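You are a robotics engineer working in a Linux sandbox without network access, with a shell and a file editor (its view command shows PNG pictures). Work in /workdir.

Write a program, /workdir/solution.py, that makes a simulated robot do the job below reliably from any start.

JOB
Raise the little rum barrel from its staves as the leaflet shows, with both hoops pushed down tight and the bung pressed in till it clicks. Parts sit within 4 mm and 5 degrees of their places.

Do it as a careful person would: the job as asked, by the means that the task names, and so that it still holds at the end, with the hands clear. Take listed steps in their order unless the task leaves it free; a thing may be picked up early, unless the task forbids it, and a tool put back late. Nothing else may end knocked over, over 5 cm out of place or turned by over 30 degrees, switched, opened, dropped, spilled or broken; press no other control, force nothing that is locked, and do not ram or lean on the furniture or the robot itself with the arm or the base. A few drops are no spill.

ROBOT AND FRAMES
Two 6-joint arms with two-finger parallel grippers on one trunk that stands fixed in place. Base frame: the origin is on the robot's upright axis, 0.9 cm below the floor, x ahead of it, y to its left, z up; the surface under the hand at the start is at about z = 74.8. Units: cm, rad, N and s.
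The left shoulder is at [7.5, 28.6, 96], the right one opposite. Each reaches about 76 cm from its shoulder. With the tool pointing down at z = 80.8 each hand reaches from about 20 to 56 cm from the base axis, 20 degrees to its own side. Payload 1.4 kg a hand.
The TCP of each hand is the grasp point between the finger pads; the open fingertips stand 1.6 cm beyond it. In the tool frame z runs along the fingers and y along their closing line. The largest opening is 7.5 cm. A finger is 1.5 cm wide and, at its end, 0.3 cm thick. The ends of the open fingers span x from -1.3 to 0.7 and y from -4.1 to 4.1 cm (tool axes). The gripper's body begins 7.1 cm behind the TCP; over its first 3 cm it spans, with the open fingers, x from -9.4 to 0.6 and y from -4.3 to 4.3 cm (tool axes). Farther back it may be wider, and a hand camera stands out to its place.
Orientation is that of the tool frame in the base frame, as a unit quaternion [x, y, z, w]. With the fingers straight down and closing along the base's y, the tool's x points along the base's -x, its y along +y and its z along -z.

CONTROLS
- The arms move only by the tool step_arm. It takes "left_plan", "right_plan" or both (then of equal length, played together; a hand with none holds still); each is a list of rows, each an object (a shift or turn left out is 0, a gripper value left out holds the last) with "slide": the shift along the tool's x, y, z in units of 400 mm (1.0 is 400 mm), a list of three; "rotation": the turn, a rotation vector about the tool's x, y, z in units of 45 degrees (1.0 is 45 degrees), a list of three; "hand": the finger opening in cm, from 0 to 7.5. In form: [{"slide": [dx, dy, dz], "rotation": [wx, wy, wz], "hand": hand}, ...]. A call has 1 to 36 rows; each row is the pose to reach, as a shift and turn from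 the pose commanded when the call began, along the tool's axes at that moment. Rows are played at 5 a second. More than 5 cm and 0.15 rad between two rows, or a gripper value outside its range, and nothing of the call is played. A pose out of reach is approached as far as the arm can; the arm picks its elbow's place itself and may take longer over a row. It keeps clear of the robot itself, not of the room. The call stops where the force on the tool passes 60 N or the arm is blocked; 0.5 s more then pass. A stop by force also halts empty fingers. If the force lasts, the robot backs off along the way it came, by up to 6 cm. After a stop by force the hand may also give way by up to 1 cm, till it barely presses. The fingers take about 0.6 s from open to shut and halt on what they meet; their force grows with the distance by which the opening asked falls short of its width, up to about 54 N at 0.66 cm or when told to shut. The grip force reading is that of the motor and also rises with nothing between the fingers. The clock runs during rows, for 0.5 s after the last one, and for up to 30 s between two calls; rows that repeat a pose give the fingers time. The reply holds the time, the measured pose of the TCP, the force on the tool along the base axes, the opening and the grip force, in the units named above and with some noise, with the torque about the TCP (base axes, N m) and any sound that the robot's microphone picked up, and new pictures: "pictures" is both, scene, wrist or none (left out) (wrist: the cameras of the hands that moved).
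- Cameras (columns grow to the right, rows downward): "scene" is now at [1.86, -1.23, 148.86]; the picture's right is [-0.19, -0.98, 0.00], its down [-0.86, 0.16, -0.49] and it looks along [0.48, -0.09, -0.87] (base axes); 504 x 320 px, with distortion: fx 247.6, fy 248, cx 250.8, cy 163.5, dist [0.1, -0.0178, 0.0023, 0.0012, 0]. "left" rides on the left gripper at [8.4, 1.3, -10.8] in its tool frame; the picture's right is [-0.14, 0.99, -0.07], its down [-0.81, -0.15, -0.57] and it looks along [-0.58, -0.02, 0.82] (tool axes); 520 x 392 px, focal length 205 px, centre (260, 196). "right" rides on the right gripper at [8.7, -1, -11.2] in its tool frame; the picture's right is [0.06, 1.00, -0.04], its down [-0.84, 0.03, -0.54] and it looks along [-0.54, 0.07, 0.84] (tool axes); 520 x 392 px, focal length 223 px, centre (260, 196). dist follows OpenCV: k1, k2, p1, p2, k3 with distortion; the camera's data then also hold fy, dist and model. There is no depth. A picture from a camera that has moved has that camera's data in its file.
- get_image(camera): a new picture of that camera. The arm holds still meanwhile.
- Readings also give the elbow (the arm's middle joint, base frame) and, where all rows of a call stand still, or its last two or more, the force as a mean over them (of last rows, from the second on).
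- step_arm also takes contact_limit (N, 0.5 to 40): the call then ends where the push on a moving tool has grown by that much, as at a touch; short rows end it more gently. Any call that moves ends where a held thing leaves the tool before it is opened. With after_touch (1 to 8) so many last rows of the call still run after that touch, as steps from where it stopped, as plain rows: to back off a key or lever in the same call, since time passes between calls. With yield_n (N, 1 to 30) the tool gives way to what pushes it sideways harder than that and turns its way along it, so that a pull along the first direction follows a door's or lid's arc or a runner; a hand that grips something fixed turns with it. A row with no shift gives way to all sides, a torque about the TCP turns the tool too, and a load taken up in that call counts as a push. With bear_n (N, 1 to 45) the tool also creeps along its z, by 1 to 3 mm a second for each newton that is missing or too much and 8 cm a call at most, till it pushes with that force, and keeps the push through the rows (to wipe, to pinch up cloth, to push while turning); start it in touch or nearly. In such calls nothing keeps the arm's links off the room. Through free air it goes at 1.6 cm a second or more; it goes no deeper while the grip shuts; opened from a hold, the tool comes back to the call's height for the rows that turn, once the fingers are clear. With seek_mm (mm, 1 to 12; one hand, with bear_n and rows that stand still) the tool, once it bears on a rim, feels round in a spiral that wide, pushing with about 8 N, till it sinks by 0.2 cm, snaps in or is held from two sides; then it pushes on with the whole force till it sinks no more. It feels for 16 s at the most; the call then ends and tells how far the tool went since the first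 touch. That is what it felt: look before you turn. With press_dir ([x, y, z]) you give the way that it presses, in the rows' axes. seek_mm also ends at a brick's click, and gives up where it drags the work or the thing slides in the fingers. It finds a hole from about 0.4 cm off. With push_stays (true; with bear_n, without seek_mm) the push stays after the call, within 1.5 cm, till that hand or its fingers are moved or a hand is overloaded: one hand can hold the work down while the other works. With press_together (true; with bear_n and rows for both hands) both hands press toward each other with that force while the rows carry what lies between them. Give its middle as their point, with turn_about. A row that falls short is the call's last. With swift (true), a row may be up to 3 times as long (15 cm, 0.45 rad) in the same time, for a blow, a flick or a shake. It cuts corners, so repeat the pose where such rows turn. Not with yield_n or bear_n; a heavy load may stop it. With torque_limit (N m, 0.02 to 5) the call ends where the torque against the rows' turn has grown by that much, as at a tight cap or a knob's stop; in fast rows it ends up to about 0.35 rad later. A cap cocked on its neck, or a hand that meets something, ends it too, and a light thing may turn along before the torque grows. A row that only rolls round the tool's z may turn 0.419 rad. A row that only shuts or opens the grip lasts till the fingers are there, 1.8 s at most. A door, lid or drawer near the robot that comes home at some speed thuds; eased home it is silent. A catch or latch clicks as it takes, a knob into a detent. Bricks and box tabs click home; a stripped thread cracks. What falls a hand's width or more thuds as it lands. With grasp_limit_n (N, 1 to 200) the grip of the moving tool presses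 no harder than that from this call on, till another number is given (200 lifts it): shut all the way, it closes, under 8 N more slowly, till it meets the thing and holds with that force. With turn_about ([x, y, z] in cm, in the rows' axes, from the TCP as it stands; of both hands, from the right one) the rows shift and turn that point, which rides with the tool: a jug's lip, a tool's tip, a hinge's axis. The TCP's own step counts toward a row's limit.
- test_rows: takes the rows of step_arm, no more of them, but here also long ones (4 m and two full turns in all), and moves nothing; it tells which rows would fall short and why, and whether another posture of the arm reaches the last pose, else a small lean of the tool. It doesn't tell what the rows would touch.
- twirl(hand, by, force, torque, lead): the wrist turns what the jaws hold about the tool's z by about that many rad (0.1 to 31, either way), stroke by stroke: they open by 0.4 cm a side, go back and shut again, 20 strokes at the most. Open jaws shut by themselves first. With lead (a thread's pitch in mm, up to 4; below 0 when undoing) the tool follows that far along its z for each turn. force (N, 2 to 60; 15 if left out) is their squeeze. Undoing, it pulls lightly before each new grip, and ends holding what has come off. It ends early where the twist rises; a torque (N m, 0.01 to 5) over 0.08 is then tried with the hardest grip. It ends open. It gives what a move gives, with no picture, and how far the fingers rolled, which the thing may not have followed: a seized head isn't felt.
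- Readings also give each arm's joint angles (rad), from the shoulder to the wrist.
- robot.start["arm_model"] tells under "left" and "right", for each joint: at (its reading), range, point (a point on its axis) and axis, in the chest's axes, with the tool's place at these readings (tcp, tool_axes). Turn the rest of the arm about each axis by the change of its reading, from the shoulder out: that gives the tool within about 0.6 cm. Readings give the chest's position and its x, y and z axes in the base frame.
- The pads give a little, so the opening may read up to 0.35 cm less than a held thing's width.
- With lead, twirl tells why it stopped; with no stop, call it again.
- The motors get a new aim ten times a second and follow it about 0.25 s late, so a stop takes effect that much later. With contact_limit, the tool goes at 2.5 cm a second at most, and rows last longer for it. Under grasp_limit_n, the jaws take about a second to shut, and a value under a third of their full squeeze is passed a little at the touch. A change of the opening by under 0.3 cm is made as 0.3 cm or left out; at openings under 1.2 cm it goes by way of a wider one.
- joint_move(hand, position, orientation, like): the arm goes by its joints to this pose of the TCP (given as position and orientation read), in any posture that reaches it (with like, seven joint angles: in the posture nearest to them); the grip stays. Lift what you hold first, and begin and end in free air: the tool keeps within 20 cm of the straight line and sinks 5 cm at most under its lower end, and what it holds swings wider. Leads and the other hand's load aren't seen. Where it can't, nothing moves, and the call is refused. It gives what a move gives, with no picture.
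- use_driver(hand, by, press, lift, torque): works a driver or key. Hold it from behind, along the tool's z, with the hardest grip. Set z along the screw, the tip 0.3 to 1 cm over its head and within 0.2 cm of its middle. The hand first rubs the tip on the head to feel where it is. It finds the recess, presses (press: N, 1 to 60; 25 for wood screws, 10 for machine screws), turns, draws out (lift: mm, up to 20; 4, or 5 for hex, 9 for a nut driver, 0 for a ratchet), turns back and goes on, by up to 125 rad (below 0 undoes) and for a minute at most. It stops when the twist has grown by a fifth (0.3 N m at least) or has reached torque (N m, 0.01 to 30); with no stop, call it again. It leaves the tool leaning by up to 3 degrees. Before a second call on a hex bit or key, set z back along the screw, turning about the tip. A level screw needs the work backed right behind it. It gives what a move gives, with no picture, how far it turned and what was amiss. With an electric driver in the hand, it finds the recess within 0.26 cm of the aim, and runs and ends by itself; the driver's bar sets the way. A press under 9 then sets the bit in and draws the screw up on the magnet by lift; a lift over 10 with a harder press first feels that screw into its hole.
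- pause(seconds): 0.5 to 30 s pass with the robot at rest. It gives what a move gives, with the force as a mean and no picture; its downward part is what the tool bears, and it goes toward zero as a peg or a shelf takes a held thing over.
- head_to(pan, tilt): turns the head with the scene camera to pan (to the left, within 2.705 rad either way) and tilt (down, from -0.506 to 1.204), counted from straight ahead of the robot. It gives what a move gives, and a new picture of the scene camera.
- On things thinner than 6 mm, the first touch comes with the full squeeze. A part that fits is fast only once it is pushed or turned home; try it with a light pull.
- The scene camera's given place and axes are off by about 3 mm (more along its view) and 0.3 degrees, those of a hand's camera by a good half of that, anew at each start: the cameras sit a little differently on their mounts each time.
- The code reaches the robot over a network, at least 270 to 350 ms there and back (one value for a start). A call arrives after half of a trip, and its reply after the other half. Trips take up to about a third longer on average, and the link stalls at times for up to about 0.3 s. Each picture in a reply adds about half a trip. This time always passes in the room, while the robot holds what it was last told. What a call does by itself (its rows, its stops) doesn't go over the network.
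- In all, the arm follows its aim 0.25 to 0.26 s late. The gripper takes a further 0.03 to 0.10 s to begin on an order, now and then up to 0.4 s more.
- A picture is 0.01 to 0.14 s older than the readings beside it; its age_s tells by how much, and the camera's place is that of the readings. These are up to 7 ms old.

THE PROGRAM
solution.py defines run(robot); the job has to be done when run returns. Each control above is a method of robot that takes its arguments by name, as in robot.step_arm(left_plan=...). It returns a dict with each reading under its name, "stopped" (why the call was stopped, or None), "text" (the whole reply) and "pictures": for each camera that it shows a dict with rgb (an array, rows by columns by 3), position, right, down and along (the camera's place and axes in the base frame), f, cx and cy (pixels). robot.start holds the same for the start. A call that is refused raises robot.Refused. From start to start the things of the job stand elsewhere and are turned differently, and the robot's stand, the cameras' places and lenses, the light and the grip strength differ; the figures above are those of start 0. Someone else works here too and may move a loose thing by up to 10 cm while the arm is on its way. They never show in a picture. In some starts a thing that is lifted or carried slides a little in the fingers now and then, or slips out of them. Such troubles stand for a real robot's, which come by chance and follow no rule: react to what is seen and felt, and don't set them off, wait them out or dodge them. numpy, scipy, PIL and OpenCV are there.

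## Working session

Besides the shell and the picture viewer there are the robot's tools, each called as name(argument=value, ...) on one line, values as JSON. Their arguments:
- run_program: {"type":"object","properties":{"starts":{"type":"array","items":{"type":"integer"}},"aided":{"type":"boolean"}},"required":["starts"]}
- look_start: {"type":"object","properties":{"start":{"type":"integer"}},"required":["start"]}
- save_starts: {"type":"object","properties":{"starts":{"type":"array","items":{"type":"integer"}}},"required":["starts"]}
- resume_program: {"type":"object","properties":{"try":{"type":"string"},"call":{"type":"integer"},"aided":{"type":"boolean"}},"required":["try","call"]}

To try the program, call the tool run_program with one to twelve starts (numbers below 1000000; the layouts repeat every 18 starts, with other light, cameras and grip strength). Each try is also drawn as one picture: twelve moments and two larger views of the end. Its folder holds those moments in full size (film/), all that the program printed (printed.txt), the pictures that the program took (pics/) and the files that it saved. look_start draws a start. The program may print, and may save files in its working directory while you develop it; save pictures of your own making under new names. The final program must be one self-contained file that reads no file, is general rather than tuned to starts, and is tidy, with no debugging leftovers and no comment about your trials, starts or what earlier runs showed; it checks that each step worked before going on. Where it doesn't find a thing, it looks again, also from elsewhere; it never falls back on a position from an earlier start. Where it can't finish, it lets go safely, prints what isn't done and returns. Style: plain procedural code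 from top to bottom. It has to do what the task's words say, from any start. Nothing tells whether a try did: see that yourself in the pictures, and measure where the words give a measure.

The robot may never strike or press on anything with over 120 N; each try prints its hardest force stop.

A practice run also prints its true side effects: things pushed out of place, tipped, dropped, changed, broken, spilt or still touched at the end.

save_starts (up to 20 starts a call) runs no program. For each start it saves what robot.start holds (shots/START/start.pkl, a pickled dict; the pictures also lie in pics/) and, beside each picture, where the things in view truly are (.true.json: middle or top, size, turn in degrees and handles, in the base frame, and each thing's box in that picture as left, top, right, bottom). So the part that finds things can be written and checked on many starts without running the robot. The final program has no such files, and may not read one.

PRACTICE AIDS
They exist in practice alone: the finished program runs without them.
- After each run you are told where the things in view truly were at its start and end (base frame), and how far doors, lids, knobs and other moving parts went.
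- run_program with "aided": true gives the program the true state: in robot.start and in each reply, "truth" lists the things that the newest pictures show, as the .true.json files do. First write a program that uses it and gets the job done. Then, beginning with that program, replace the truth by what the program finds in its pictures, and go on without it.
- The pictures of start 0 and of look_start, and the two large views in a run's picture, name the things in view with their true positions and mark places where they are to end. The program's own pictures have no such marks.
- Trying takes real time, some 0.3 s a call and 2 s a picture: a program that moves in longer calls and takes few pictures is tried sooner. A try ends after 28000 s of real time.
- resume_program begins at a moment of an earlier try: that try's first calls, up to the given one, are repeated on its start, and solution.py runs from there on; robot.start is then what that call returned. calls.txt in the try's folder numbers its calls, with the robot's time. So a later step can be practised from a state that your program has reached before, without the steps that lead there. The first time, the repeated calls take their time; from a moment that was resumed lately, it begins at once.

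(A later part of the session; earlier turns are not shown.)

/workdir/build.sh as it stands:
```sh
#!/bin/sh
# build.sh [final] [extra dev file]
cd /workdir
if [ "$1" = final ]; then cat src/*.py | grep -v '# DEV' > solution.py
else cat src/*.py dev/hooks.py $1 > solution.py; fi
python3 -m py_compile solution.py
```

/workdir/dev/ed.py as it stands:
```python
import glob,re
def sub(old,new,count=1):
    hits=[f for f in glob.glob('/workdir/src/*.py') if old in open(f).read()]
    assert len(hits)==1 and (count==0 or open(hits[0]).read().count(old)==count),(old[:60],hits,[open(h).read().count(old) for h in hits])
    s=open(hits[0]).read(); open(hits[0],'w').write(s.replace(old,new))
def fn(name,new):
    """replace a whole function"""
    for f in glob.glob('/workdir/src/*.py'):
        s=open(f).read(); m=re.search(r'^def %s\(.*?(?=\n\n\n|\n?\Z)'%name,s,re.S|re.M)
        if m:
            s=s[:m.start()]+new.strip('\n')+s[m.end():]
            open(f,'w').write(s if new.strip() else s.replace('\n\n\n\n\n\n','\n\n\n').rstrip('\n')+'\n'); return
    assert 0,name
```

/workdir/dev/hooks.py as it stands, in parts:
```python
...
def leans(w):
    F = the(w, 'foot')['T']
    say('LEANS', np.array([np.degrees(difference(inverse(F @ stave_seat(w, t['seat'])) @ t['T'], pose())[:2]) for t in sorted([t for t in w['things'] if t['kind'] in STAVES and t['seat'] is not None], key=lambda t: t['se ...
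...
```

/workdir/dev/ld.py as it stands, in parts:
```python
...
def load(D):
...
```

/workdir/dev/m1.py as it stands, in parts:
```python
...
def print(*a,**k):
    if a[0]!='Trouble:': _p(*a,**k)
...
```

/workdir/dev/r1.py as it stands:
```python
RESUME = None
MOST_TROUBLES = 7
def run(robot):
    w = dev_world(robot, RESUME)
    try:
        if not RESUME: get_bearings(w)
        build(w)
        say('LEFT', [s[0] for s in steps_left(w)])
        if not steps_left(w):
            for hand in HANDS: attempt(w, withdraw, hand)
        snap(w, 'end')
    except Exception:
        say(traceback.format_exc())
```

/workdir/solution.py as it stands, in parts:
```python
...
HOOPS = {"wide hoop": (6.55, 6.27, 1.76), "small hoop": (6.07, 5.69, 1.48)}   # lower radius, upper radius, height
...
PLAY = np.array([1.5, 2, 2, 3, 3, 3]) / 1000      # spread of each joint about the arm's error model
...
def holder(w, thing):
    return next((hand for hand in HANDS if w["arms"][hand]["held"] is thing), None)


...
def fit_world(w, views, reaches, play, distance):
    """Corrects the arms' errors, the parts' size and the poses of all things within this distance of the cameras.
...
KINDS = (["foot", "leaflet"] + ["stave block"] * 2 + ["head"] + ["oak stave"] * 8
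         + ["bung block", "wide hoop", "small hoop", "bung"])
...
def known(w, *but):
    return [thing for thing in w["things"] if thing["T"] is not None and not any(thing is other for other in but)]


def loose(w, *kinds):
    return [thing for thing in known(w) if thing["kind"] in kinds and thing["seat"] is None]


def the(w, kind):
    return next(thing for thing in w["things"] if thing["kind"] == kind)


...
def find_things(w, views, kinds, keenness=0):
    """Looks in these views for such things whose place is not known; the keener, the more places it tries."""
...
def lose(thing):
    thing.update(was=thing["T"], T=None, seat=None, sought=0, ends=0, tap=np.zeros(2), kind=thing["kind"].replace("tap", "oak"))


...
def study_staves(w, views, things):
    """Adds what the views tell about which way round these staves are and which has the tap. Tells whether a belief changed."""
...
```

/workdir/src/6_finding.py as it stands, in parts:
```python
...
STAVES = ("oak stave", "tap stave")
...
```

```bash
cd /workdir && cat > dev/t1.py <<'E'
exec(open('/workdir/dev/ld.py').read())
w=pickle.load(open('runs/046_start97/snap1512.pkl','rb'))
for k,g in w['dbg'][-16:]: print(k,np.round([((c+2*s)/3,c,s) for c,s,_ in g[:3]],2).tolist())
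for n in (1052,1113,1185,1512):
    w=pickle.load(open('runs/046_start97/snap%d.pkl'%n,'rb')); leans(w)
    print([(t['seat'],round(t['support'],2),t['shown']) for t in w['things'] if t['kind'] in STAVES])
E
python dev/t1.py; sed -n 1035,1052p runs/046_start97/log.txt | cut -c1-200
```

```text
oak stave [[0.41, 0.43, 0.4], [0.35, 0.49, 0.29], [0.29, 0.45, 0.2]]
oak stave [[0.5, 0.44, 0.53], [0.41, 0.49, 0.36], [0.32, 0.48, 0.24]]
oak stave [[0.49, 0.47, 0.5], [0.45, 0.48, 0.43], [0.33, 0.44, 0.28]]
oak stave [[0.49, 0.48, 0.5], [0.45, 0.45, 0.45], [0.42, 0.5, 0.38]]
oak stave [[0.48, 0.45, 0.49], [0.37, 0.52, 0.29], [0.3, 0.56, 0.16]]
oak stave [[0.47, 0.44, 0.49], [0.28, 0.4, 0.22], [0.27, 0.33, 0.24]]
oak stave [[0.47, 0.44, 0.49], [0.4, 0.5, 0.35], [0.28, 0.44, 0.2]]
oak stave [[0.44, 0.39, 0.47], [0.29, 0.45, 0.21], [0.28, 0.52, 0.16]]
oak stave [[0.5, 0.44, 0.52], [0.47, 0.48, 0.47], [0.27, 0.43, 0.19]]
oak stave [[0.44, 0.46, 0.42], [0.4, 0.49, 0.35], [0.37, 0.44, 0.34]]
oak stave [[0.5, 0.47, 0.51], [0.31, 0.5, 0.22], [0.46, 0.47, 0.45]]
oak stave [[0.43, 0.51, 0.38], [0.37, 0.45, 0.33], [0.2, 0.35, 0.12]]
oak stave [[0.42, 0.47, 0.39], [0.3, 0.47, 0.22], [0.38, 0.54, 0.3]]
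oak stave [[0.57, 0.5, 0.61], [0.51, 0.53, 0.5], [0.38, 0.5, 0.32]]
oak stave [[0.54, 0.48, 0.57], [0.51, 0.49, 0.52], [0.43, 0.47, 0.41]]
oak stave [[0.54, 0.45, 0.58], [0.35, 0.46, 0.3], [0.27, 0.45, 0.18]]
0 LEANS [[-0.4, -0.1, 0.2, 0.1, 0.2, 0.4, -0.2, -0.3], [1.8, 1.9, 1.1, 1.2, 1.1, 0.1, 1.1, 0.8]]
[(3, np.float64(0.8), np.int64(53)), (4, np.float64(0.62), np.int64(57)), (0, np.float64(0.69), np.int64(106)), (1, np.float64(0.67), np.int64(54)), (6, np.float64(0.66), np.int64(61)), (5, np.float64(0.65), np.int64(57)), (2, np.float64(0.77), np.int64(74)), (7, np.float64(0.72), np.int64(133))]
0 LEANS [[0.0, 0.1, -0.9, 0.1, -0.4, 0.3, 0.6, 0.7], [1.3, 0.6, 1.1, 0.9, 1.4, 1.5, 1.1, 1.3]]
[(3, np.float64(0.3), np.int64(65)), (4, np.float64(0.58), np.int64(59)), (0, np.float64(0.32), np.int64(86)), (1, np.float64(0.29), np.int64(94)), (6, np.float64(0.43), np.int64(77)), (5, np.float64(0.7), np.int64(73)), (2, np.float64(0.33), np.int64(85)), (7, np.float64(0.54), np.int64(81))]
0 LEANS [[-0.2, 0.0, 0.5, -0.0, 0.8, 0.7, -0.0], [0.2, -0.0, 1.8, 1.6, 1.4, 1.1, 1.1]]
[(3, np.float64(0.52), np.int64(656)), (4, np.float64(0.67), np.int64(566)), (0, np.float64(0.55), np.int64(557)), (1, np.float64(0.5), np.int64(685)), (6, np.float64(0.46), np.int64(365)), (5, np.float64(0.62), np.int64(397)), (None, 0.0, 0), (7, np.float64(0.62), np.int64(446))]
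0 LEANS [[-0.2, -0.1, 0.3, 0.4, 0.1, 0.8, 0.5, -0.0], [-0.1, 0.0, -1.3, 1.7, 1.6, 1.3, 1.3, 1.0]]
[(3, np.float64(0.69), np.int64(555)), (4, np.float64(0.67), np.int64(571)), (0, np.float64(0.65), np.int64(521)), (1, np.float64(0.6), np.int64(531)), (6, np.float64(0.59), np.int64(370)), (5, np.float64(0.6), np.int64(446)), (2, np.float64(0.62), np.int64(447)), (7, np.float64(0.67), np.int64(374))]
1098      . l [45.26 -6.69 94.35] op 0.20 F [1 0 2] e [ 0 -6  0 -7 -2  2]
1100     look lr *wide 75/286 oak  71/57 oak  75/73 foot 77/102 oak  77/70
1100   steer left miss 0.55 [0.14 0.11 0.43] [ 0.46 -0.93  0.13] [-0.06  0.02 -0.17]
1101      . l [45.24 -6.67 94.21] op 0.20 F [0 0 1] e [-1 -4 -3 -5 -1 -1]
1103     look lr *wide 78/287 oak  65/61 oak  73/78 foot 79/102 oak  75/72
1103   steer left miss 0.40 [0.09 0.07 0.29] [ 0.42 -0.91  0.07] [-0.09  0.03 -0.22]
1104      . l [45.21 -6.55 94.12] op 0.20 F [-1  3  0] e [-1 -5 -1 -3  1  0]
1106     look lr *wide 75/290 oak  61/64 oak  72/77 foot 78/102 oak  75/72
1106   steer left miss 0.23 [-0.04  0.08  0.14] [ 0.41 -0.32  0.38] [-0.09  0.03 -0.22]
1107      . l [45.19 -6.7  93.83] op 0.20 F [0 0 0] e [-1 -3 -5 -1 -3 -3]
1109     look lr *wide 81/250 oak  67/69 oak  72/78 foot 78/102 oak  78/72
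1109   steer left miss 0.27 [0.1  0.   0.18] [ 0.24 -0.86  0.17] [-0.09  0.03 -0.22]
1110      . l [45.13 -6.77 93.83] op 0.82 F [0 0 0] e [-2 -2 -7  1 -8 -1]
1111      . l [42.64 -6.13 95.92] op 0.82 F [ 3 -3  0] e [  4   2  13 -13   1   4]
1111   off seat wide hoop 4.52 [0.02 0.1 ] [ 0.01 -0.9 ] 0.81
1113   inspect 27 0.24 0.35 [ 0.4  -0.19  0.01  0.21 -0.07 -3.28]
1113     look lr oak  54/81 oak  42/77 foot 80/104 wide 24/263 tap  31/86
1113 TROUBLE the wide hoop is not where it was thought to be 5 ['attempt', 'fit_hoop', 'find_on_barrel', 'confirm', 'give_up_on']
```

```bash
cd /workdir && cat > /tmp/e.py <<'E'
exec(open('/workdir/dev/ed.py').read())
fn('take_stock','''
def take_stock(w, views):
    """Checks the things against these views, and finds those that are missing or have been moved.
    A missing hoop may cover the barrel, so it is sought before the parts in their places are doubted."""
    for keenness in range(4):
        fit_world(w, views, (4, 2), PLAY, 60)
        covered = keenness == 0 and any(the(w, kind)["T"] is None for kind in HOOPS)
        for thing in known(w, the(w, "leaflet")):
            least = 0.35 * (not covered) if thing["seat"] is not None else 0.5 if thing["kind"] in HOOPS else 0.73
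            if keenness < 2 and thing["support"] < least and thing["shown"] > 40 and not holder(w, thing):
                lose(thing)
        if keenness == 3 or len(known(w)) == len(KINDS):
            break
        find_things(w, views, KINDS, keenness)
    study_staves(w, views, loose(w, *STAVES))
''')
E
python /tmp/e.py && ./build.sh dev/r1.py && grep -n "^RESUME" solution.py
```

```text
2670:RESUME = None
```

run_program(starts=[116,109,113,123,110,112,120,115,111,114,119,122], aided=true)

```text
start 116: the program ran to its end; ended at 2613 s after 1452 calls; force stops 0; side effects: none; picture: runs/048_start116/film.png
truly, at the start (base frame, cm): barrel foot middle [48.6, 11.8, 77.1], turned -74.0 degrees; tap stave middle [62.2, 29.9, 77.2], turned 5.0 degrees; oak stave middle [32.3, 17.5, 75.7], turned 25.0 degrees; oak stave middle [34.4, 38.5, 75.7], turned -80.0 degrees; oak stave middle [36.5, 32.2, 75.7], turned 90.0 degrees; oak stave middle [56.0, -15.7, 75.7], turned 102.0 degrees; oak stave middle [35.9, -8.5, 75.7], turned 130.0 degrees; oak stave middle [69.8, 15.8, 75.7], turned -173.0 degrees; oak stave middle [68.1, 4.1, 75.7], turned 112.0 degrees; wide hoop middle [45.8, 49.3, 75.5], turned -147.0 degrees; small hoop middle [72.1, -25.3, 75.3], turned -133.0 degrees; barrel head middle [34.0, 3.3, 75.7], turned 54.0 degrees; stave block middle [47.5, 26.1, 76.1], turned -79.0 degrees; bung block middle [47.6, -23.9, 75.6], turned -135.0 degrees; stave block middle [55.2, -7.1, 78.2], turned -77.0 degrees
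truly, at the end (base frame, cm): barrel foot middle [39.5, 0.3, 77.1], turned -125.0 degrees; tap stave middle [33.9, 4.2, 84.5], turned -125.0 degrees; oak stave middle [40.4, -4.9, 84.5], turned 10.0 degrees; oak stave middle [43.8, -2.7, 84.5], turned 55.0 degrees; oak stave middle [44.6, 1.2, 84.5], turned 100.0 degrees; oak stave middle [34.3, -0.7, 84.5], turned -80.0 degrees; oak stave middle [36.5, -4.0, 84.5], turned -35.0 degrees; oak stave middle [42.5, 4.5, 84.5], turned 145.0 degrees; oak stave middle [38.6, 5.4, 84.5], turned -170.0 degrees; wide hoop middle [39.5, 0.2, 88.1], turned 111.0 degrees; small hoop middle [39.5, 0.3, 91.3], turned -95.0 degrees; barrel head middle [39.6, 0.2, 91.7], turned 145.0 degrees; barrel bung middle [39.6, 0.2, 92.9], turned -19.0 degrees; stave block middle [47.5, 26.1, 76.1], turned -79.0 degrees; bung block middle [47.6, -23.9, 75.6], turned -135.0 degrees
Trouble: the left hand missed its grip on the oak stave

start 109: the program ran to its end; ended at 2576 s after 1420 calls; force stops 1, the hardest at 60 N; side effects: none; picture: runs/048_start109/film.png
truly, at the start (base frame, cm): barrel foot middle [47.9, -2.4, 77.0], turned 85.0 degrees; tap stave middle [33.4, 28.9, 76.0], turned 180.0 degrees; oak stave middle [43.1, 31.3, 75.5], turned -146.0 degrees; oak stave middle [34.6, 9.5, 75.5], turned 62.0 degrees; oak stave middle [60.0, 7.6, 75.5], turned -101.0 degrees; oak stave middle [46.5, -19.3, 78.8], turned -139.0 degrees; oak stave middle [61.4, -7.6, 75.5], turned 135.0 degrees; oak stave middle [59.6, -32.2, 75.5], turned 125.0 degrees; oak stave middle [26.4, -13.1, 75.5], turned -96.0 degrees; wide hoop middle [56.9, 34.0, 75.2], turned 178.0 degrees; small hoop middle [42.8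, -38.2, 75.1], turned -8.0 degrees; barrel head middle [31.1, -1.5, 75.5], turned 84.0 degrees; barrel bung middle [24.3, -25.1, 75.8], turned -61.0 degrees; stave block middle [47.0, -20.2, 76.0], turned -97.0 degrees; bung block middle [30.2, -32.8, 75.4], turned -125.0 degrees; stave block middle [53.8, 19.3, 76.0], turned -89.0 degrees
truly, at the end (base frame, cm): barrel foot middle [38.4, 0.2, 77.0], turned 116.0 degrees; tap stave middle [45.1, 3.5, 85.0], turned 116.0 degrees; oak stave middle [33.0, 2.0, 85.1], turned -109.0 degrees; oak stave middle [40.9, -5.0, 85.1], turned 26.0 degrees; oak stave middle [43.8, -1.7, 85.1], turned 71.0 degrees; oak stave middle [40.3, 5.5, 85.1], turned 161.0 degrees; oak stave middle [36.6, -5.2, 85.1], turned -19.0 degrees; oak stave middle [33.3, -2.3, 85.1], turned -64.0 degrees; oak stave middle [35.9, 5.3, 85.1], turned -154.0 degrees; wide hoop middle [38.5, 0.1, 88.9], turned 122.0 degrees; small hoop middle [38.5, 0.1, 92.5], turned 15.0 degrees; barrel head middle [38.4, 0.1, 92.9], turned -109.0 degrees; barrel bung middle [38.4, 0.1, 94.2], turned -91.0 degrees; bung block middle [30.2, -32.8, 75.4], turned -125.0 degrees; stave block middle [47.7, -19.5, 76.0], turned -98.0 degrees; stave block middle [53.8, 19.3, 76.0], turned -89.0 degrees
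Trouble: the left arm was stopped: stopped in row 1 (left hand): the force on the tool passed its limit at 60 N (the readings are from after the stop); the commanded pose is now the measured one
Trouble: the left hand missed its grip on the oak stave

start 113: the program ran to its end; ended at 2417 s after 1253 calls; force stops 0; side effects: none; picture: runs/048_start113/film.png
truly, at the start (base frame, cm): barrel foot middle [44.3, -6.2, 76.8], turned -107.0 degrees; tap stave middle [36.4, 25.4, 75.5], turned -115.0 degrees; oak stave middle [56.5, 21.7, 75.4], turned -138.0 degrees; oak stave middle [67.1, 22.1, 75.4], turned 97.0 degrees; oak stave middle [71.3, 13.9, 75.4], turned 81.0 degrees; oak stave middle [22.2, -12.4, 75.5], turned -5.0 degrees; oak stave middle [54.0, -17.8, 75.6], turned -116.0 degrees; oak stave middle [57.1, -6.6, 75.4], turned 176.0 degrees; oak stave middle [54.1, -28.0, 75.4], turned 12.0 degrees; wide hoop middle [49.1, -52.0, 75.1], turned 34.0 degrees; small hoop middle [45.7, 35.0, 74.9], turned 108.0 degrees; barrel head middle [24.6, -2.6, 75.4], turned -52.0 degrees; barrel bung middle [22.8, -28.8, 75.7], turned -93.0 degrees; stave block middle [40.8, -26.9, 78.1], turned -142.0 degrees; bung block middle [20.6, -36.5, 75.3], turned -93.0 degrees; stave block middle [40.4, 9.0, 75.8], turned -93.0 degrees
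truly, at the end (base frame, cm): barrel foot middle [44.3, -6.2, 76.8], turned -107.0 degrees; tap stave middle [37.0, -3.9, 84.8], turned -108.0 degrees; oak stave middle [49.4, -3.5, 84.9], turned 118.0 degrees; oak stave middle [45.8, -0.8, 84.9], turned 166.0 degrees; oak stave middle [20.8, -20.4, 75.4], turned -9.0 degrees; oak stave middle [42.4, -11.6, 84.9], turned -19.0 degrees; oak stave middle [39.1, -8.8, 84.9], turned -63.0 degrees; wide hoop middle [49.1, -52.0, 75.1], turned 34.0 degrees; small hoop middle [45.7, 35.0, 74.9], turned 108.0 degrees; barrel head middle [24.9, -1.4, 75.4], turned -55.0 degrees; barrel bung middle [30.4, -13.9, 75.7], turned 108.0 degrees; stave block middle [41.8, -28.3, 78.1], turned -140.0 degrees; bung block middle [20.6, -36.5, 75.3], turned -93.0 degrees
Trouble: no hand could take the oak stave as it lay
refused it found no way there; nothing moved
Trouble: the right arm was stopped: out of reach
refused it found no way there; nothing moved
Trouble: the right arm was stopped: out of reach
Trouble: no hand could take the oak stave as it lay
refused it found no way there; nothing moved
Trouble: the right arm was stopped: out of reach
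refused it found no way there; nothing moved
Trouble: the right arm was stopped: out of reach
Trouble: no hand could take the oak stave as it lay
refused it found no way there; nothing moved
Trouble: the right arm was stopped: out of reach
Trouble: no hand could take the oak stave as it lay

start 123: the program ran to its end; ended at 2542 s after 1424 calls; force stops 0; side effects: none; picture: runs/048_start123/film.png
truly, at the start (base frame, cm): barrel foot middle [41.9, -1.6, 77.1], turned -103.0 degrees; tap stave middle [27.7, 27.0, 75.7], turned 147.0 degrees; oak stave middle [58.6, 0.5, 75.7], turned 178.0 degrees; oak stave middle [24.4, 10.5, 75.7], turned 77.0 degrees; oak stave middle [52.4, 25.6, 75.7], turned 76.0 degrees; oak stave middle [48.5, -28.3, 75.7], turned -59.0 degrees; oak stave middle [28.6, -41.9, 75.7], turned 41.0 degrees; oak stave middle [28.8, -12.8, 75.7], turned -95.0 degrees; oak stave middle [60.7, -29.0, 75.7], turned -156.0 degrees; wide hoop middle [47.8, -40.2, 75.4], turned -76.0 degrees; small hoop middle [42.5, 43.4, 75.3], turned 172.0 degrees; barrel head middle [27.3, -2.0, 75.7], turned -84.0 degrees; barrel bung middle [21.9, -15.7, 75.9], turned -92.0 degrees; bung block middle [35.4, -35.9, 75.6], turned -67.0 degrees; stave block middle [41.5, 20.3, 76.1], turned -111.0 degrees; stave block middle [45.1, -19.2, 76.1], turned -45.0 degrees
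truly, at the end (base frame, cm): barrel foot middle [42.0, -1.6, 77.1], turned -103.0 degrees; tap stave middle [35.1, 0.0, 84.7], turned -103.0 degrees; oak stave middle [44.9, -6.1, 84.7], turned 32.0 degrees; oak stave middle [39.2, 2.9, 84.7], turned -148.0 degrees; oak stave middle [40.8, -6.8, 84.7], turned -13.0 degrees; oak stave middle [43.2, 3.6, 84.7], turned 167.0 degrees; oak stave middle [47.2, -2.8, 84.7], turned 77.0 degrees; oak stave middle [46.5, 1.2, 84.7], turned 122.0 degrees; oak stave middle [37.5, -4.5, 84.7], turned -58.0 degrees; wide hoop middle [42.0, -1.6, 88.3], turned 33.0 degrees; small hoop middle [41.9, -1.6, 92.0], turned 170.0 degrees; barrel head middle [42.0, -1.6, 92.1], turned -148.0 degrees; barrel bung middle [42.0, -1.6, 93.3], turned -138.0 degrees; bung block middle [35.4, -35.9, 75.6], turned -67.0 degrees; stave block middle [41.5, 20.3, 76.1], turned -111.0 degrees; stave block middle [45.1, -19.2, 76.1], turned -45.0 degrees
Trouble: the right hand stayed 2.0 cm off its aim

start 110: the program ran to its end; ended at 2328 s after 1287 calls; force stops 0; side effects: none; picture: runs/048_start110/film.png
truly, at the start (base frame, cm): barrel foot middle [52.7, 2.7, 76.2], turned -92.0 degrees; tap stave middle [38.1, 0.8, 75.9], turned 8.0 degrees; oak stave middle [66.5, 14.0, 74.8], turned 43.0 degrees; oak stave middle [30.0, 18.9, 74.8], turned -31.0 degrees; oak stave middle [36.7, 31.4, 74.8], turned -93.0 degrees; oak stave middle [35.0, -36.1, 74.8], turned 16.0 degrees; oak stave middle [46.7, -39.7, 74.8], turned 165.0 degrees; oak stave middle [69.2, 3.8, 74.8], turned 45.0 degrees; oak stave middle [40.3, -14.6, 74.8], turned 179.0 degrees; wide hoop middle [69.7, -31.4, 74.5], turned -42.0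 degrees; small hoop middle [56.7, 38.5, 74.3], turned 178.0 degrees; barrel head middle [37.5, 0.1, 74.8], turned -56.0 degrees; barrel bung middle [31.4, -12.3, 75.0], turned -174.0 degrees; bung block middle [42.6, -29.4, 76.6], turned -110.0 degrees; stave block middle [48.5, 20.8, 77.4], turned -80.0 degrees; stave block middle [56.9, -13.0, 75.2], turned -55.0 degrees
truly, at the end (base frame, cm): barrel foot middle [37.4, 4.1, 76.2], turned -143.0 degrees; tap stave middle [33.1, 10.0, 84.0], turned -144.0 degrees; oak stave middle [41.9, 7.4, 84.0], turned 126.0 degrees; oak stave middle [32.0, 4.9, 84.0], turned -99.0 degrees; oak stave middle [40.7, -0.3, 84.0], turned 37.0 degrees; oak stave middle [42.9, 3.4, 84.0], turned 81.0 degrees; oak stave middle [33.0, 0.8, 84.0], turned -53.0 degrees; oak stave middle [38.2, 9.6, 84.0], turned 171.0 degrees; oak stave middle [36.7, -1.3, 84.0], turned -8.0 degrees; wide hoop middle [37.4, 4.1, 87.7], turned 45.0 degrees; small hoop middle [37.4, 4.1, 91.3], turned 129.0 degrees; barrel head middle [37.5, 4.1, 91.6], turned 37.0 degrees; barrel bung middle [37.5, 4.1, 93.0], turned 130.0 degrees; bung block middle [42.6, -29.4, 76.6], turned -110.0 degrees; stave block middle [48.5, 20.8, 77.4], turned -80.0 degrees
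Trouble: the oak stave is not where it was thought to be

start 112: the program ran to its end; ended at 2342 s after 1344 calls; force stops 0; side effects: none; picture: runs/048_start112/film.png
truly, at the start (base frame, cm): barrel foot middle [43.8, 11.3, 76.3], turned -67.0 degrees; tap stave middle [26.8, 27.5, 76.8], turned -145.0 degrees; oak stave middle [58.1, 32.6, 75.0], turned -166.0 degrees; oak stave middle [47.2, 37.2, 75.0], turned 71.0 degrees; oak stave middle [33.7, 33.5, 75.2], turned 111.0 degrees; oak stave middle [25.9, -10.1, 75.0], turned 95.0 degrees; oak stave middle [64.2, -9.4, 75.0], turned -28.0 degrees; oak stave middle [55.1, -16.9, 75.0], turned 59.0 degrees; oak stave middle [60.6, 5.1, 75.0], turned -87.0 degrees; wide hoop middle [47.3, 55.5, 74.7], turned 83.0 degrees; small hoop middle [63.7, -29.0, 74.6], turned -114.0 degrees; barrel head middle [28.7, 9.4, 75.0], turned 103.0 degrees; barrel bung middle [44.5, -21.1, 75.2], turned -138.0 degrees; stave block middle [41.8, 27.4, 77.4], turned -82.0 degrees; bung block middle [36.3, -18.7, 74.9], turned -71.0 degrees; stave block middle [46.9, -7.1, 77.4], turned -81.0 degrees
truly, at the end (base frame, cm): barrel foot middle [43.8, 11.3, 76.3], turned -67.0 degrees; tap stave middle [37.7, 8.6, 83.5], turned -66.0 degrees; oak stave middle [41.8, 16.0, 83.5], turned -156.0 degrees; oak stave middle [45.7, 16.1, 83.5], turned 159.0 degrees; oak stave middle [48.6, 9.5, 83.5], turned 69.0 degrees; oak stave middle [48.5, 13.4, 83.5], turned 114.0 degrees; oak stave middle [39.1, 13.1, 83.5], turned -111.0 degrees; oak stave middle [45.9, 6.7, 83.5], turned 24.0 degrees; oak stave middle [42.0, 6.6, 83.5], turned -21.0 degrees; wide hoop middle [43.9, 11.3, 86.9], turned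 23.0 degrees; small hoop middle [43.8, 11.3, 90.2], turned -70.0 degrees; barrel head middle [43.9, 11.4, 90.5], turned 159.0 degrees; barrel bung middle [44.0, 11.4, 91.8], turned -162.0 degrees; stave block middle [41.8, 27.4, 77.4], turned -82.0 degrees; bung block middle [36.3, -18.7, 74.9], turned -71.0 degrees
Trouble: the left hand stayed 0.9 cm off its aim

start 120: the program ran to its end; ended at 2850 s after 1542 calls; force stops 0; side effects: none; picture: runs/048_start120/film.png
truly, at the start (base frame, cm): barrel foot middle [51.1, -8.7, 77.3], turned -99.0 degrees; tap stave middle [67.2, 13.8, 77.6], turned -3.0 degrees; oak stave middle [50.5, 27.2, 76.0], turned -2.0 degrees; oak stave middle [39.5, 20.7, 76.0], turned 160.0 degrees; oak stave middle [59.8, 0.4, 76.0], turned 49.0 degrees; oak stave middle [30.8, -16.8, 76.0], turned -61.0 degrees; oak stave middle [58.2, -31.4, 76.0], turned 139.0 degrees; oak stave middle [63.3, -13.9, 76.0], turned 160.0 degrees; oak stave middle [43.0, -31.8, 76.0], turned 78.0 degrees; wide hoop middle [67.3, 32.7, 75.7], turned -108.0 degrees; small hoop middle [42.4, -42.4, 75.6], turned 82.0 degrees; barrel head middle [34.0, -1.5, 76.0], turned 0.0 degrees; barrel bung middle [22.8, -30.4, 76.2], turned -156.0 degrees; stave block middle [44.7, -24.4, 76.4], turned -104.0 degrees; stave block middle [53.6, 11.0, 78.4], turned -96.0 degrees; bung block middle [26.8, -36.7, 77.7], turned -116.0 degrees
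truly, at the end (base frame, cm): barrel foot middle [38.6, 0.2, 77.3], turned -50.0 degrees; tap stave middle [33.4, -4.1, 84.5], turned -50.0 degrees; oak stave middle [41.8, -3.7, 84.5], turned 40.0 degrees; oak stave middle [38.1, -4.8, 84.5], turned -5.0 degrees; oak stave middle [35.3, 4.2, 84.5], turned -141.0 degrees; oak stave middle [39.0, 5.3, 84.5], turned 175.0 degrees; oak stave middle [42.5, 3.5, 84.5], turned 130.0 degrees; oak stave middle [33.5, 0.7, 84.5], turned -96.0 degrees; oak stave middle [43.6, -0.2, 84.5], turned 85.0 degrees; wide hoop middle [38.5, 0.3, 88.0], turned -90.0 degrees; small hoop middle [38.5, 0.2, 91.2], turned 160.0 degrees; barrel head middle [38.5, 0.3, 91.5], turned 84.0 degrees; barrel bung middle [38.5, 0.3, 92.7], turned -15.0 degrees; bung block middle [26.8, -36.7, 77.7], turned -116.0 degrees; stave block middle [44.7, -24.4, 76.4], turned -104.0 degrees
Trouble: the oak stave is not where it was thought to be
Trouble: the right hand stayed 2.1 cm off its aim
Trouble: the left hand stayed 1.9 cm off its aim

start 115: the program ran to its end; ended at 2611 s after 1427 calls; force stops 0; side effects: none; picture: runs/048_start115/film.png
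truly, at the start (base frame, cm): barrel foot middle [50.9, -13.5, 77.0], turned -105.0 degrees; tap stave middle [39.7, 11.5, 77.3], turned -63.0 degrees; oak stave middle [68.0, 7.6, 75.8], turned 29.0 degrees; oak stave middle [31.8, -0.8, 75.7], turned -99.0 degrees; oak stave middle [62.1, 14.1, 75.7], turned 115.0 degrees; oak stave middle [65.7, -23.1, 75.7], turned 3.0 degrees; oak stave middle [35.5, -26.4, 75.7], turned 133.0 degrees; oak stave middle [63.3, -39.0, 75.7], turned 112.0 degrees; oak stave middle [26.4, -36.2, 75.7], turned 68.0 degrees; wide hoop middle [44.7, 23.5, 75.4], turned -154.0 degrees; small hoop middle [52.8, -52.1, 75.3], turned 111.0 degrees; barrel head middle [33.6, -11.2, 75.7], turned 124.0 degrees; barrel bung middle [36.8, -40.0, 76.0], turned 110.0 degrees; stave block middle [48.1, -33.5, 76.1], turned -94.0 degrees; stave block middle [50.3, 1.3, 76.1], turned -94.0 degrees; bung block middle [31.0, -45.2, 75.6], turned -60.0 degrees
truly, at the end (base frame, cm): barrel foot middle [43.5, -12.1, 77.0], turned -55.0 degrees; tap stave middle [38.0, -15.9, 84.4], turned -55.0 degrees; oak stave middle [48.6, -13.0, 84.3], turned 80.0 degrees; oak stave middle [42.7, -17.1, 84.3], turned -9.0 degrees; oak stave middle [47.8, -9.1, 84.3], turned 125.0 degrees; oak stave middle [38.5, -11.1, 84.3], turned -100.0 degrees; oak stave middle [46.5, -16.3, 84.3], turned 35.0 degrees; oak stave middle [40.6, -7.8, 84.3], turned -145.0 degrees; oak stave middle [44.5, -7.0, 84.3], turned 170.0 degrees; wide hoop middle [43.6, -12.0, 87.8], turned -123.0 degrees; small hoop middle [43.6, -12.0, 91.1], turned 127.0 degrees; barrel head middle [43.6, -12.0, 91.4], turned -10.0 degrees; barrel bung middle [43.6, -12.0, 92.6], turned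 70.0 degrees; bung block middle [31.0, -45.2, 75.6], turned -60.0 degrees; stave block middle [48.1, -33.5, 76.1], turned -94.0 degrees
Trouble: the left hand missed its grip on the oak stave

start 111: the program ran to its end; ended at 3668 s after 1905 calls; force stops 0; side effects: none; picture: runs/048_start111/film.png
truly, at the start (base frame, cm): barrel foot middle [45.2, 3.3, 76.9], turned 6.0 degrees; tap stave middle [31.6, 22.2, 82.9], turned -88.0 degrees; oak stave middle [22.5, 21.7, 75.6], turned 93.0 degrees; oak stave middle [57.3, 33.4, 75.6], turned -56.0 degrees; oak stave middle [60.1, 18.7, 75.5], turned 9.0 degrees; oak stave middle [25.6, -3.0, 75.5], turned 39.0 degrees; oak stave middle [25.1, -13.2, 75.6], turned -149.0 degrees; oak stave middle [56.3, 6.0, 75.5], turned 177.0 degrees; oak stave middle [59.7, -7.6, 75.6], turned 162.0 degrees; wide hoop middle [50.0, -34.1, 75.3], turned 28.0 degrees; small hoop middle [36.1, 41.3, 75.1], turned -139.0 degrees; barrel head middle [25.2, 11.4, 75.6], turned -67.0 degrees; barrel bung middle [46.7, -20.2, 75.8], turned -70.0 degrees; bung block middle [33.5, -29.3, 75.5], turned -59.0 degrees; stave block middle [43.2, -12.5, 75.9], turned -89.0 degrees; stave block middle [42.3, 22.5, 75.9], turned -88.0 degrees
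truly, at the end (base frame, cm): barrel foot middle [39.5, 2.3, 76.9], turned 24.0 degrees; tap stave middle [42.4, -4.1, 84.6], turned 24.0 degrees; oak stave middle [34.6, 0.2, 84.6], turned -66.0 degrees; oak stave middle [34.5, 4.3, 84.6], turned -111.0 degrees; oak stave middle [37.6, -2.6, 84.6], turned -21.0 degrees; oak stave middle [44.5, 0.4, 84.6], turned 69.0 degrees; oak stave middle [41.4, 7.4, 84.6], turned 160.0 degrees; oak stave middle [44.4, 4.5, 84.6], turned 114.0 degrees; oak stave middle [37.3, 7.3, 84.6], turned -156.0 degrees; wide hoop middle [39.5, 2.4, 88.2], turned 29.0 degrees; small hoop middle [39.5, 2.4, 91.6], turned 50.0 degrees; barrel head middle [39.5, 2.4, 92.0], turned 24.0 degrees; barrel bung middle [39.5, 2.4, 93.2], turned -97.0 degrees; bung block middle [33.5, -29.3, 75.5], turned -59.0 degrees; stave block middle [42.4, 22.8, 75.9], turned -90.0 degrees; stave block middle [43.2, -12.5, 75.9], turned -89.0 degrees
Trouble: the left hand missed its grip on the oak stave
Trouble: the left hand missed its grip on the oak stave
Trouble: the left hand missed its grip on the oak stave
Trouble: the left hand stayed 0.9 cm off its aim
Trouble: the left hand stayed 1.8 cm off its aim
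Trouble: the left hand stayed 1.6 cm off its aim
Trouble: the left hand stayed 1.5 cm off its aim
Trouble: the left hand stayed 1.6 cm off its aim
Trouble: the left hand stayed 1.6 cm off its aim
Trouble: the right hand stayed 1.4 cm off its aim
Trouble: the small hoop is not where it was thought to be

start 114: the program ran to its end; ended at 3313 s after 1663 calls; force stops 0; side effects: cask hoop small is still touched; picture: runs/048_start114/film.png
truly, at the start (base frame, cm): barrel foot middle [55.9, -2.9, 77.4], turned -146.0 degrees; tap stave middle [34.9, 2.2, 77.7], turned 114.0 degrees; oak stave middle [52.6, 35.6, 76.0], turned -33.0 degrees; oak stave middle [61.2, 15.6, 76.0], turned -163.0 degrees; oak stave middle [51.6, 14.7, 83.6], turned -92.0 degrees; oak stave middle [45.7, -9.5, 76.0], turned -175.0 degrees; oak stave middle [29.5, -28.1, 76.0], turned 41.0 degrees; oak stave middle [31.6, -37.4, 76.0], turned -133.0 degrees; oak stave middle [34.8, -22.4, 76.0], turned 19.0 degrees; wide hoop middle [34.9, 28.8, 75.7], turned 108.0 degrees; small hoop middle [54.4, -35.5, 75.6], turned -32.0 degrees; barrel head middle [34.8, -6.8, 76.0], turned -75.0 degrees; barrel bung middle [40.8, -43.0, 76.3], turned -157.0 degrees; bung block middle [41.4, -35.4, 75.9], turned -77.0 degrees; stave block middle [52.6, -21.9, 76.4], turned -86.0 degrees; stave block middle [43.9, 14.9, 76.4], turned -92.0 degrees
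truly, at the end (base frame, cm): barrel foot middle [43.0, -6.6, 77.4], turned -93.0 degrees; tap stave middle [35.7, -6.2, 85.2], turned -93.0 degrees; oak stave middle [42.6, -12.1, 85.2], turned -3.0 degrees; oak stave middle [39.2, -2.5, 85.2], turned -138.0 degrees; oak stave middle [43.2, -1.1, 85.2], turned 177.0 degrees; oak stave middle [46.6, -10.7, 85.2], turned 43.0 degrees; oak stave middle [48.4, -6.8, 85.2], turned 87.0 degrees; oak stave middle [47.0, -2.9, 85.2], turned 132.0 degrees; oak stave middle [38.8, -10.3, 85.2], turned -48.0 degrees; wide hoop middle [42.9, -6.5, 89.0], turned -38.0 degrees; small hoop middle [30.3, -47.9, 105.5], turned -63.0 degrees; barrel head middle [42.9, -6.5, 92.9], turned 87.0 degrees; barrel bung middle [40.8, -43.0, 76.3], turned -157.0 degrees; bung block middle [41.6, -35.4, 75.9], turned -75.0 degrees; stave block middle [52.6, -21.9, 76.4], turned -86.0 degrees; stave block middle [43.8, 14.9, 76.4], turned -92.0 degrees
Trouble: the right hand stayed 1.4 cm off its aim
Trouble: the small hoop is not where it was thought to be
Trouble: no small hoop was found
Trouble: no small hoop was found
Trouble: no small hoop was found
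Trouble: no small hoop was found
Trouble: no small hoop was found
Trouble: no small hoop was found
Trouble: no small hoop was found

start 119: the program ran to its end; ended at 2703 s after 1520 calls; force stops 0; side effects: none; picture: runs/048_start119/film.png
truly, at the start (base frame, cm): barrel foot middle [46.7, -7.2, 76.8], turned -100.0 degrees; tap stave middle [35.2, 11.8, 82.8], turned -85.0 degrees; oak stave middle [31.8, 18.7, 75.5], turned 95.0 degrees; oak stave middle [61.8, 16.0, 75.5], turned -172.0 degrees; oak stave middle [59.4, 3.9, 75.5], turned 109.0 degrees; oak stave middle [53.8, -34.4, 75.5], turned 117.0 degrees; oak stave middle [46.0, -32.5, 75.5], turned 114.0 degrees; oak stave middle [29.3, -25.2, 75.5], turned -102.0 degrees; oak stave middle [64.1, -9.8, 75.5], turned 2.0 degrees; wide hoop middle [67.7, -43.7, 75.2], turned -174.0 degrees; small hoop middle [47.6, 31.1, 75.0], turned -108.0 degrees; barrel head middle [32.4, -5.0, 75.5], turned 74.0 degrees; barrel bung middle [28.8, -38.7, 75.7], turned 152.0 degrees; bung block middle [36.9, -41.0, 75.4], turned -86.0 degrees; stave block middle [48.4, -20.7, 75.8], turned -87.0 degrees; stave block middle [45.8, 12.7, 75.8], turned -85.0 degrees
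truly, at the end (base frame, cm): barrel foot middle [38.5, -2.5, 76.8], turned -65.0 degrees; tap stave middle [32.2, -5.5, 84.4], turned -65.0 degrees; oak stave middle [36.8, -7.5, 84.4], turned -20.0 degrees; oak stave middle [33.5, -0.6, 84.4], turned -110.0 degrees; oak stave middle [40.8, -7.3, 84.4], turned 25.0 degrees; oak stave middle [43.4, -0.2, 84.4], turned 115.0 degrees; oak stave middle [40.3, 2.6, 84.4], turned 160.0 degrees; oak stave middle [36.3, 2.4, 84.4], turned -155.0 degrees; oak stave middle [43.6, -4.3, 84.4], turned 70.0 degrees; wide hoop middle [38.6, -2.5, 88.1], turned -159.0 degrees; small hoop middle [38.5, -2.5, 91.6], turned 155.0 degrees; barrel head middle [38.6, -2.5, 91.8], turned -65.0 degrees; barrel bung middle [38.6, -2.5, 93.1], turned 118.0 degrees; bung block middle [36.9, -41.0, 75.4], turned -86.0 degrees; stave block middle [48.4, -20.7, 75.8], turned -87.0 degrees; stave block middle [45.8, 12.7, 75.8], turned -85.0 degrees
Trouble: the oak stave slipped out of the right hand
refused it found no way there; nothing moved
Trouble: the right arm was stopped: out of reach
Trouble: no hand can bring the oak stave to its place
Trouble: the small hoop slipped out of the left hand

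start 122: the program ran to its end; ended at 3038 s after 1661 calls; force stops 0; side effects: none; picture: runs/048_start122/film.png
truly, at the start (base frame, cm): barrel foot middle [58.7, -0.7, 77.1], turned 107.0 degrees; tap stave middle [51.5, 21.2, 82.8], turned -1.0 degrees; oak stave middle [66.1, 23.3, 75.7], turned -159.0 degrees; oak stave middle [30.3, 16.6, 75.6], turned 42.0 degrees; oak stave middle [45.2, 35.6, 75.6], turned 2.0 degrees; oak stave middle [38.5, 6.2, 75.6], turned -79.0 degrees; oak stave middle [28.3, -19.0, 75.6], turned -36.0 degrees; oak stave middle [64.0, -31.4, 76.9], turned 7.0 degrees; oak stave middle [60.7, -32.2, 75.7], turned -70.0 degrees; wide hoop middle [55.9, 32.7, 75.3], turned -93.0 degrees; small hoop middle [48.3, -34.3, 75.1], turned -101.0 degrees; barrel head middle [30.9, -1.8, 75.6], turned 0.0 degrees; barrel bung middle [33.7, -22.5, 75.9], turned -120.0 degrees; bung block middle [35.4, -29.3, 75.5], turned -58.0 degrees; stave block middle [47.8, -16.7, 76.0], turned -96.0 degrees; stave block middle [51.2, 18.2, 76.0], turned -96.0 degrees
truly, at the end (base frame, cm): barrel foot middle [38.2, -0.4, 77.1], turned 159.0 degrees; tap stave middle [41.0, 6.7, 85.3], turned 158.0 degrees; oak stave middle [43.5, 1.8, 85.3], turned 114.0 degrees; oak stave middle [36.1, -5.9, 85.3], turned -21.0 degrees; oak stave middle [35.8, 4.8, 85.3], turned -156.0 degrees; oak stave middle [32.8, 1.6, 85.3], turned -111.0 degrees; oak stave middle [32.9, -2.8, 85.3], turned -66.0 degrees; oak stave middle [40.5, -5.8, 85.3], turned 24.0 degrees; oak stave middle [43.6, -2.6, 85.3], turned 69.0 degrees; wide hoop middle [38.2, -0.6, 89.5], turned -116.0 degrees; small hoop middle [38.2, -0.6, 93.1],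 turned -38.0 degrees; barrel head middle [38.1, -0.5, 93.3], turned -22.0 degrees; barrel bung middle [38.1, -0.5, 94.6], turned -171.0 degrees; bung block middle [35.4, -29.3, 75.5], turned -58.0 degrees; stave block middle [51.5, 18.7, 76.0], turned -97.0 degrees; stave block middle [47.8, -16.7, 76.0], turned -96.0 degrees
Trouble: the right hand stayed 2.1 cm off its aim
Trouble: the left hand missed its grip on the oak stave
Trouble: no hand could take the oak stave as it lay
Trouble: the head slipped out of the right hand
```

```bash
cd /workdir && cat dev/st.sh && grep -nE "TROUBLE|take |shove|set down|pass |out of reach|SNAP step" runs/048_start113/log.txt | cut -c1-330 | tail -42
```

```text
# st.sh run_start from to: condensed story
awk -v a=${2:-0} -v b=${3:-99999} '$1>=a && $1<=b' /workdir/runs/$1/log.txt | grep -E 'TROUBLE|step |shove|site|set down|slide|take |stock|wiggle|pass ' | sed -E "s/real .*//; s/ costs \[[^]]*\]//; s/ [0-9]+ \['attempt', / [/; s/', '/ /g; s/ +/ /g; s/pass (left|right) \[[^]]*\]/pass \1/; s/leaf:0 //; s/oak :/o/g" | cut -c1-${4:-170}
463:457 take oak stave [66.91 21.98 75.11] left costs [ inf  inf 10.5  inf  inf 11.3  inf  inf] grip [-1.24  0.   -5.87] [0.88 0.   0.48] 6.06
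484:471 pass left [-0.03  0.06  2.01  0.84  0.74 -1.33] [-1.1  -0.51  6.97] [ 0.19  0.39 -0.9 ]
550:537 SNAP step stave 5 real 1234 s, clock 901, cpu 85, size 1.046
555:542 take oak stave [ 35.13 -36.69  75.06] right costs [ inf  inf  inf 11.4 11.6  inf 11.7 12.1] grip [-1.45  0.   -5.06] [1. 0. 0.] 7.06
570:552 pass right [0.63 0.8  1.1  0.88 0.62 0.15] [-0.08 -0.11  1.01] [-0.01  0.98  0.2 ]
597:577 pass left [ 0.35  0.07  1.99  0.51  1.04 -0.93] [-1.1  -0.51  6.97] [ 0.19  0.39 -0.9 ]
667:648 SNAP step stave 6 real 1474 s, clock 1078, cpu 96, size 1.046
672:653 take oak stave [56.42 21.59 75.02] left costs [ inf  inf 13.5  inf 10.8 14. ] grip [-3.44  0.9   7.86] [ 0.44 -0.56 -0.7 ] 7.40
737:714 SNAP step stave 7 real 1611 s, clock 1175, cpu 102, size 1.046
742:719 take oak stave [71.22 13.66 74.94] left costs [ inf  inf 11.6  inf] grip [-3.81  0.16 -8.79] [ 0.36 -0.1   0.93] 7.40
762:733 pass left [ 0.74  0.3   1.92 -0.01  0.81 -0.39] [-1.04  0.65  6.7 ] [ 0.13 -0.77 -0.62]
829:801 SNAP step stave 8 real 1820 s, clock 1328, cpu 111, size 1.046
834:806 shove oak stave [ 21.93 -12.5   75.22] to [ 21.2  -20.47  75.22] right 13.55 True
877:886 TROUBLE no hand could take the oak stave as it lay 4 ['attempt', 'raise_stave', 'bring', 'fetch']
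878:886 SNAP step stave 8 real 1999 s, clock 1537, cpu 127, size 1.047
880:886 take oak stave [ 21.07 -20.15  75.14] right costs [ inf 11.7] grip [-1.45 -0.   -5.37] [0.96 0.   0.3 ] 7.06
883:890      . r [ 22.25 -14.54  78.99] op 7.10 F [-1  2  1] e [  2  -6 -11  23  -2   4] right hand out of reach, approached as far as the arm can: row 5 (row 5: the arm would meet the robot's body; short by 0.6 cm and 0.0 rad)
884:891 TROUBLE the right arm was stopped: out of reach 11 ['attempt', 'raise_stave', 'bring', 'fetch', 'pick_up', 'take', 'approach', 'steer', 'glide', 'follow', 'play_rows']
885:891 SNAP step stave 8 real 2015 s, clock 1559, cpu 128, size 1.047
908:940 take oak stave [ 21.02 -20.41  75.11] right costs [ inf 17.5] grip [-1.45 -0.   -5.37] [0.96 0.   0.3 ] 7.06
915:947      . r [ 22.2  -14.75  78.37] op 7.01 F [0 0 2] e [  2 -40 -31  73  -4  -3] right hand out of reach, approached as far as the arm can: row 1 (row 1: the arm would meet the robot's body; short by 0.6 cm and 0.0 rad)
916:948 TROUBLE the right arm was stopped: out of reach 11 ['attempt', 'raise_stave', 'bring', 'fetch', 'pick_up', 'take', 'approach', 'steer', 'glide', 'follow', 'play_rows']
917:948 SNAP step stave 8 real 2118 s, clock 1690, cpu 131, size 1.047
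923:952 take bung [ 22.91 -29.57  74.58] right costs [inf 8.3] grip [ 0.04 -0.07  3.26] [-0.14  0.24 -0.96] 4.70
952:980 set down bung [ 30.08 -13.8   74.42]
971:998 TROUBLE no hand could take the oak stave as it lay 4 ['attempt', 'raise_stave', 'bring', 'fetch']
972:998 SNAP step stave 8 real 2250 s, clock 1816, cpu 143, size 1.047
992:1041 take oak stave [ 21.02 -20.46  75.11] right costs [ inf 17.7] grip [-1.45 -0.   -5.37] [0.96 0.   0.3 ] 7.06
999:1048      . r [ 22.18 -14.86  78.18] op 7.04 F [0 1 1] e [ -1 -37 -26  66  -4   1] right hand out of reach, approached as far as the arm can: row 1 (row 1: the arm would meet the robot's body; short by 0.4 cm and 0.0 rad)
1000:1049 TROUBLE the right arm was stopped: out of reach 11 ['attempt', 'raise_stave', 'bring', 'fetch', 'pick_up', 'take', 'approach', 'steer', 'glide', 'follow', 'play_rows']
1001:1049 SNAP step stave 8 real 2340 s, clock 1931, cpu 146, size 1.047
1005:1052 shove oak stave [ 21.01 -20.4   75.08] to [ 22.35 -12.52  75.08] right 12.10 True
1038:1115      . r [ 17.74 -30.68  94.75] op 0.00 F [1 0 1] e [ 11   3 -29 -34  45 -96] right hand out of reach, approached as far as the arm can: row 30 (row 30: the arm would meet the robot's body; short by 0.9 cm and 0.087 rad)
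1039:1116 TROUBLE the right arm was stopped: out of reach 4 ['attempt', 'travel', 'follow', 'play_rows']
1046:1124 TROUBLE no hand could take the oak stave as it lay 4 ['attempt', 'raise_stave', 'bring', 'fetch']
1047:1124 SNAP step stave 8 real 2499 s, clock 2123, cpu 157, size 1.047
1067:1167 take oak stave [ 21.5  -12.58  75.12] right costs [ inf 11.7] grip [-1.3   0.   -5.01] [1. 0. 0.] 7.06
1071:1172      . r [22.72 -7.84 80.76] op 7.01 F [ 1 -1  1] e [ -4 -58 -28  86   9  -8] right hand out of reach, approached as far as the arm can: row 2 (row 2: the arm would meet the robot's body; short by 0.6 cm and 0.0 rad)
1072:1173 TROUBLE the right arm was stopped: out of reach 11 ['attempt', 'raise_stave', 'bring', 'fetch', 'pick_up', 'take', 'approach', 'steer', 'glide', 'follow', 'play_rows']
1073:1173 SNAP step stave 8 real 2590 s, clock 2240, cpu 159, size 1.047
1078:1177 shove oak stave [ 21.48 -12.56  75.09] to [ 20.21 -20.46  75.09] right 16.76 True
1118:1248 TROUBLE no hand could take the oak stave as it lay 4 ['attempt', 'raise_stave', 'bring', 'fetch']
```

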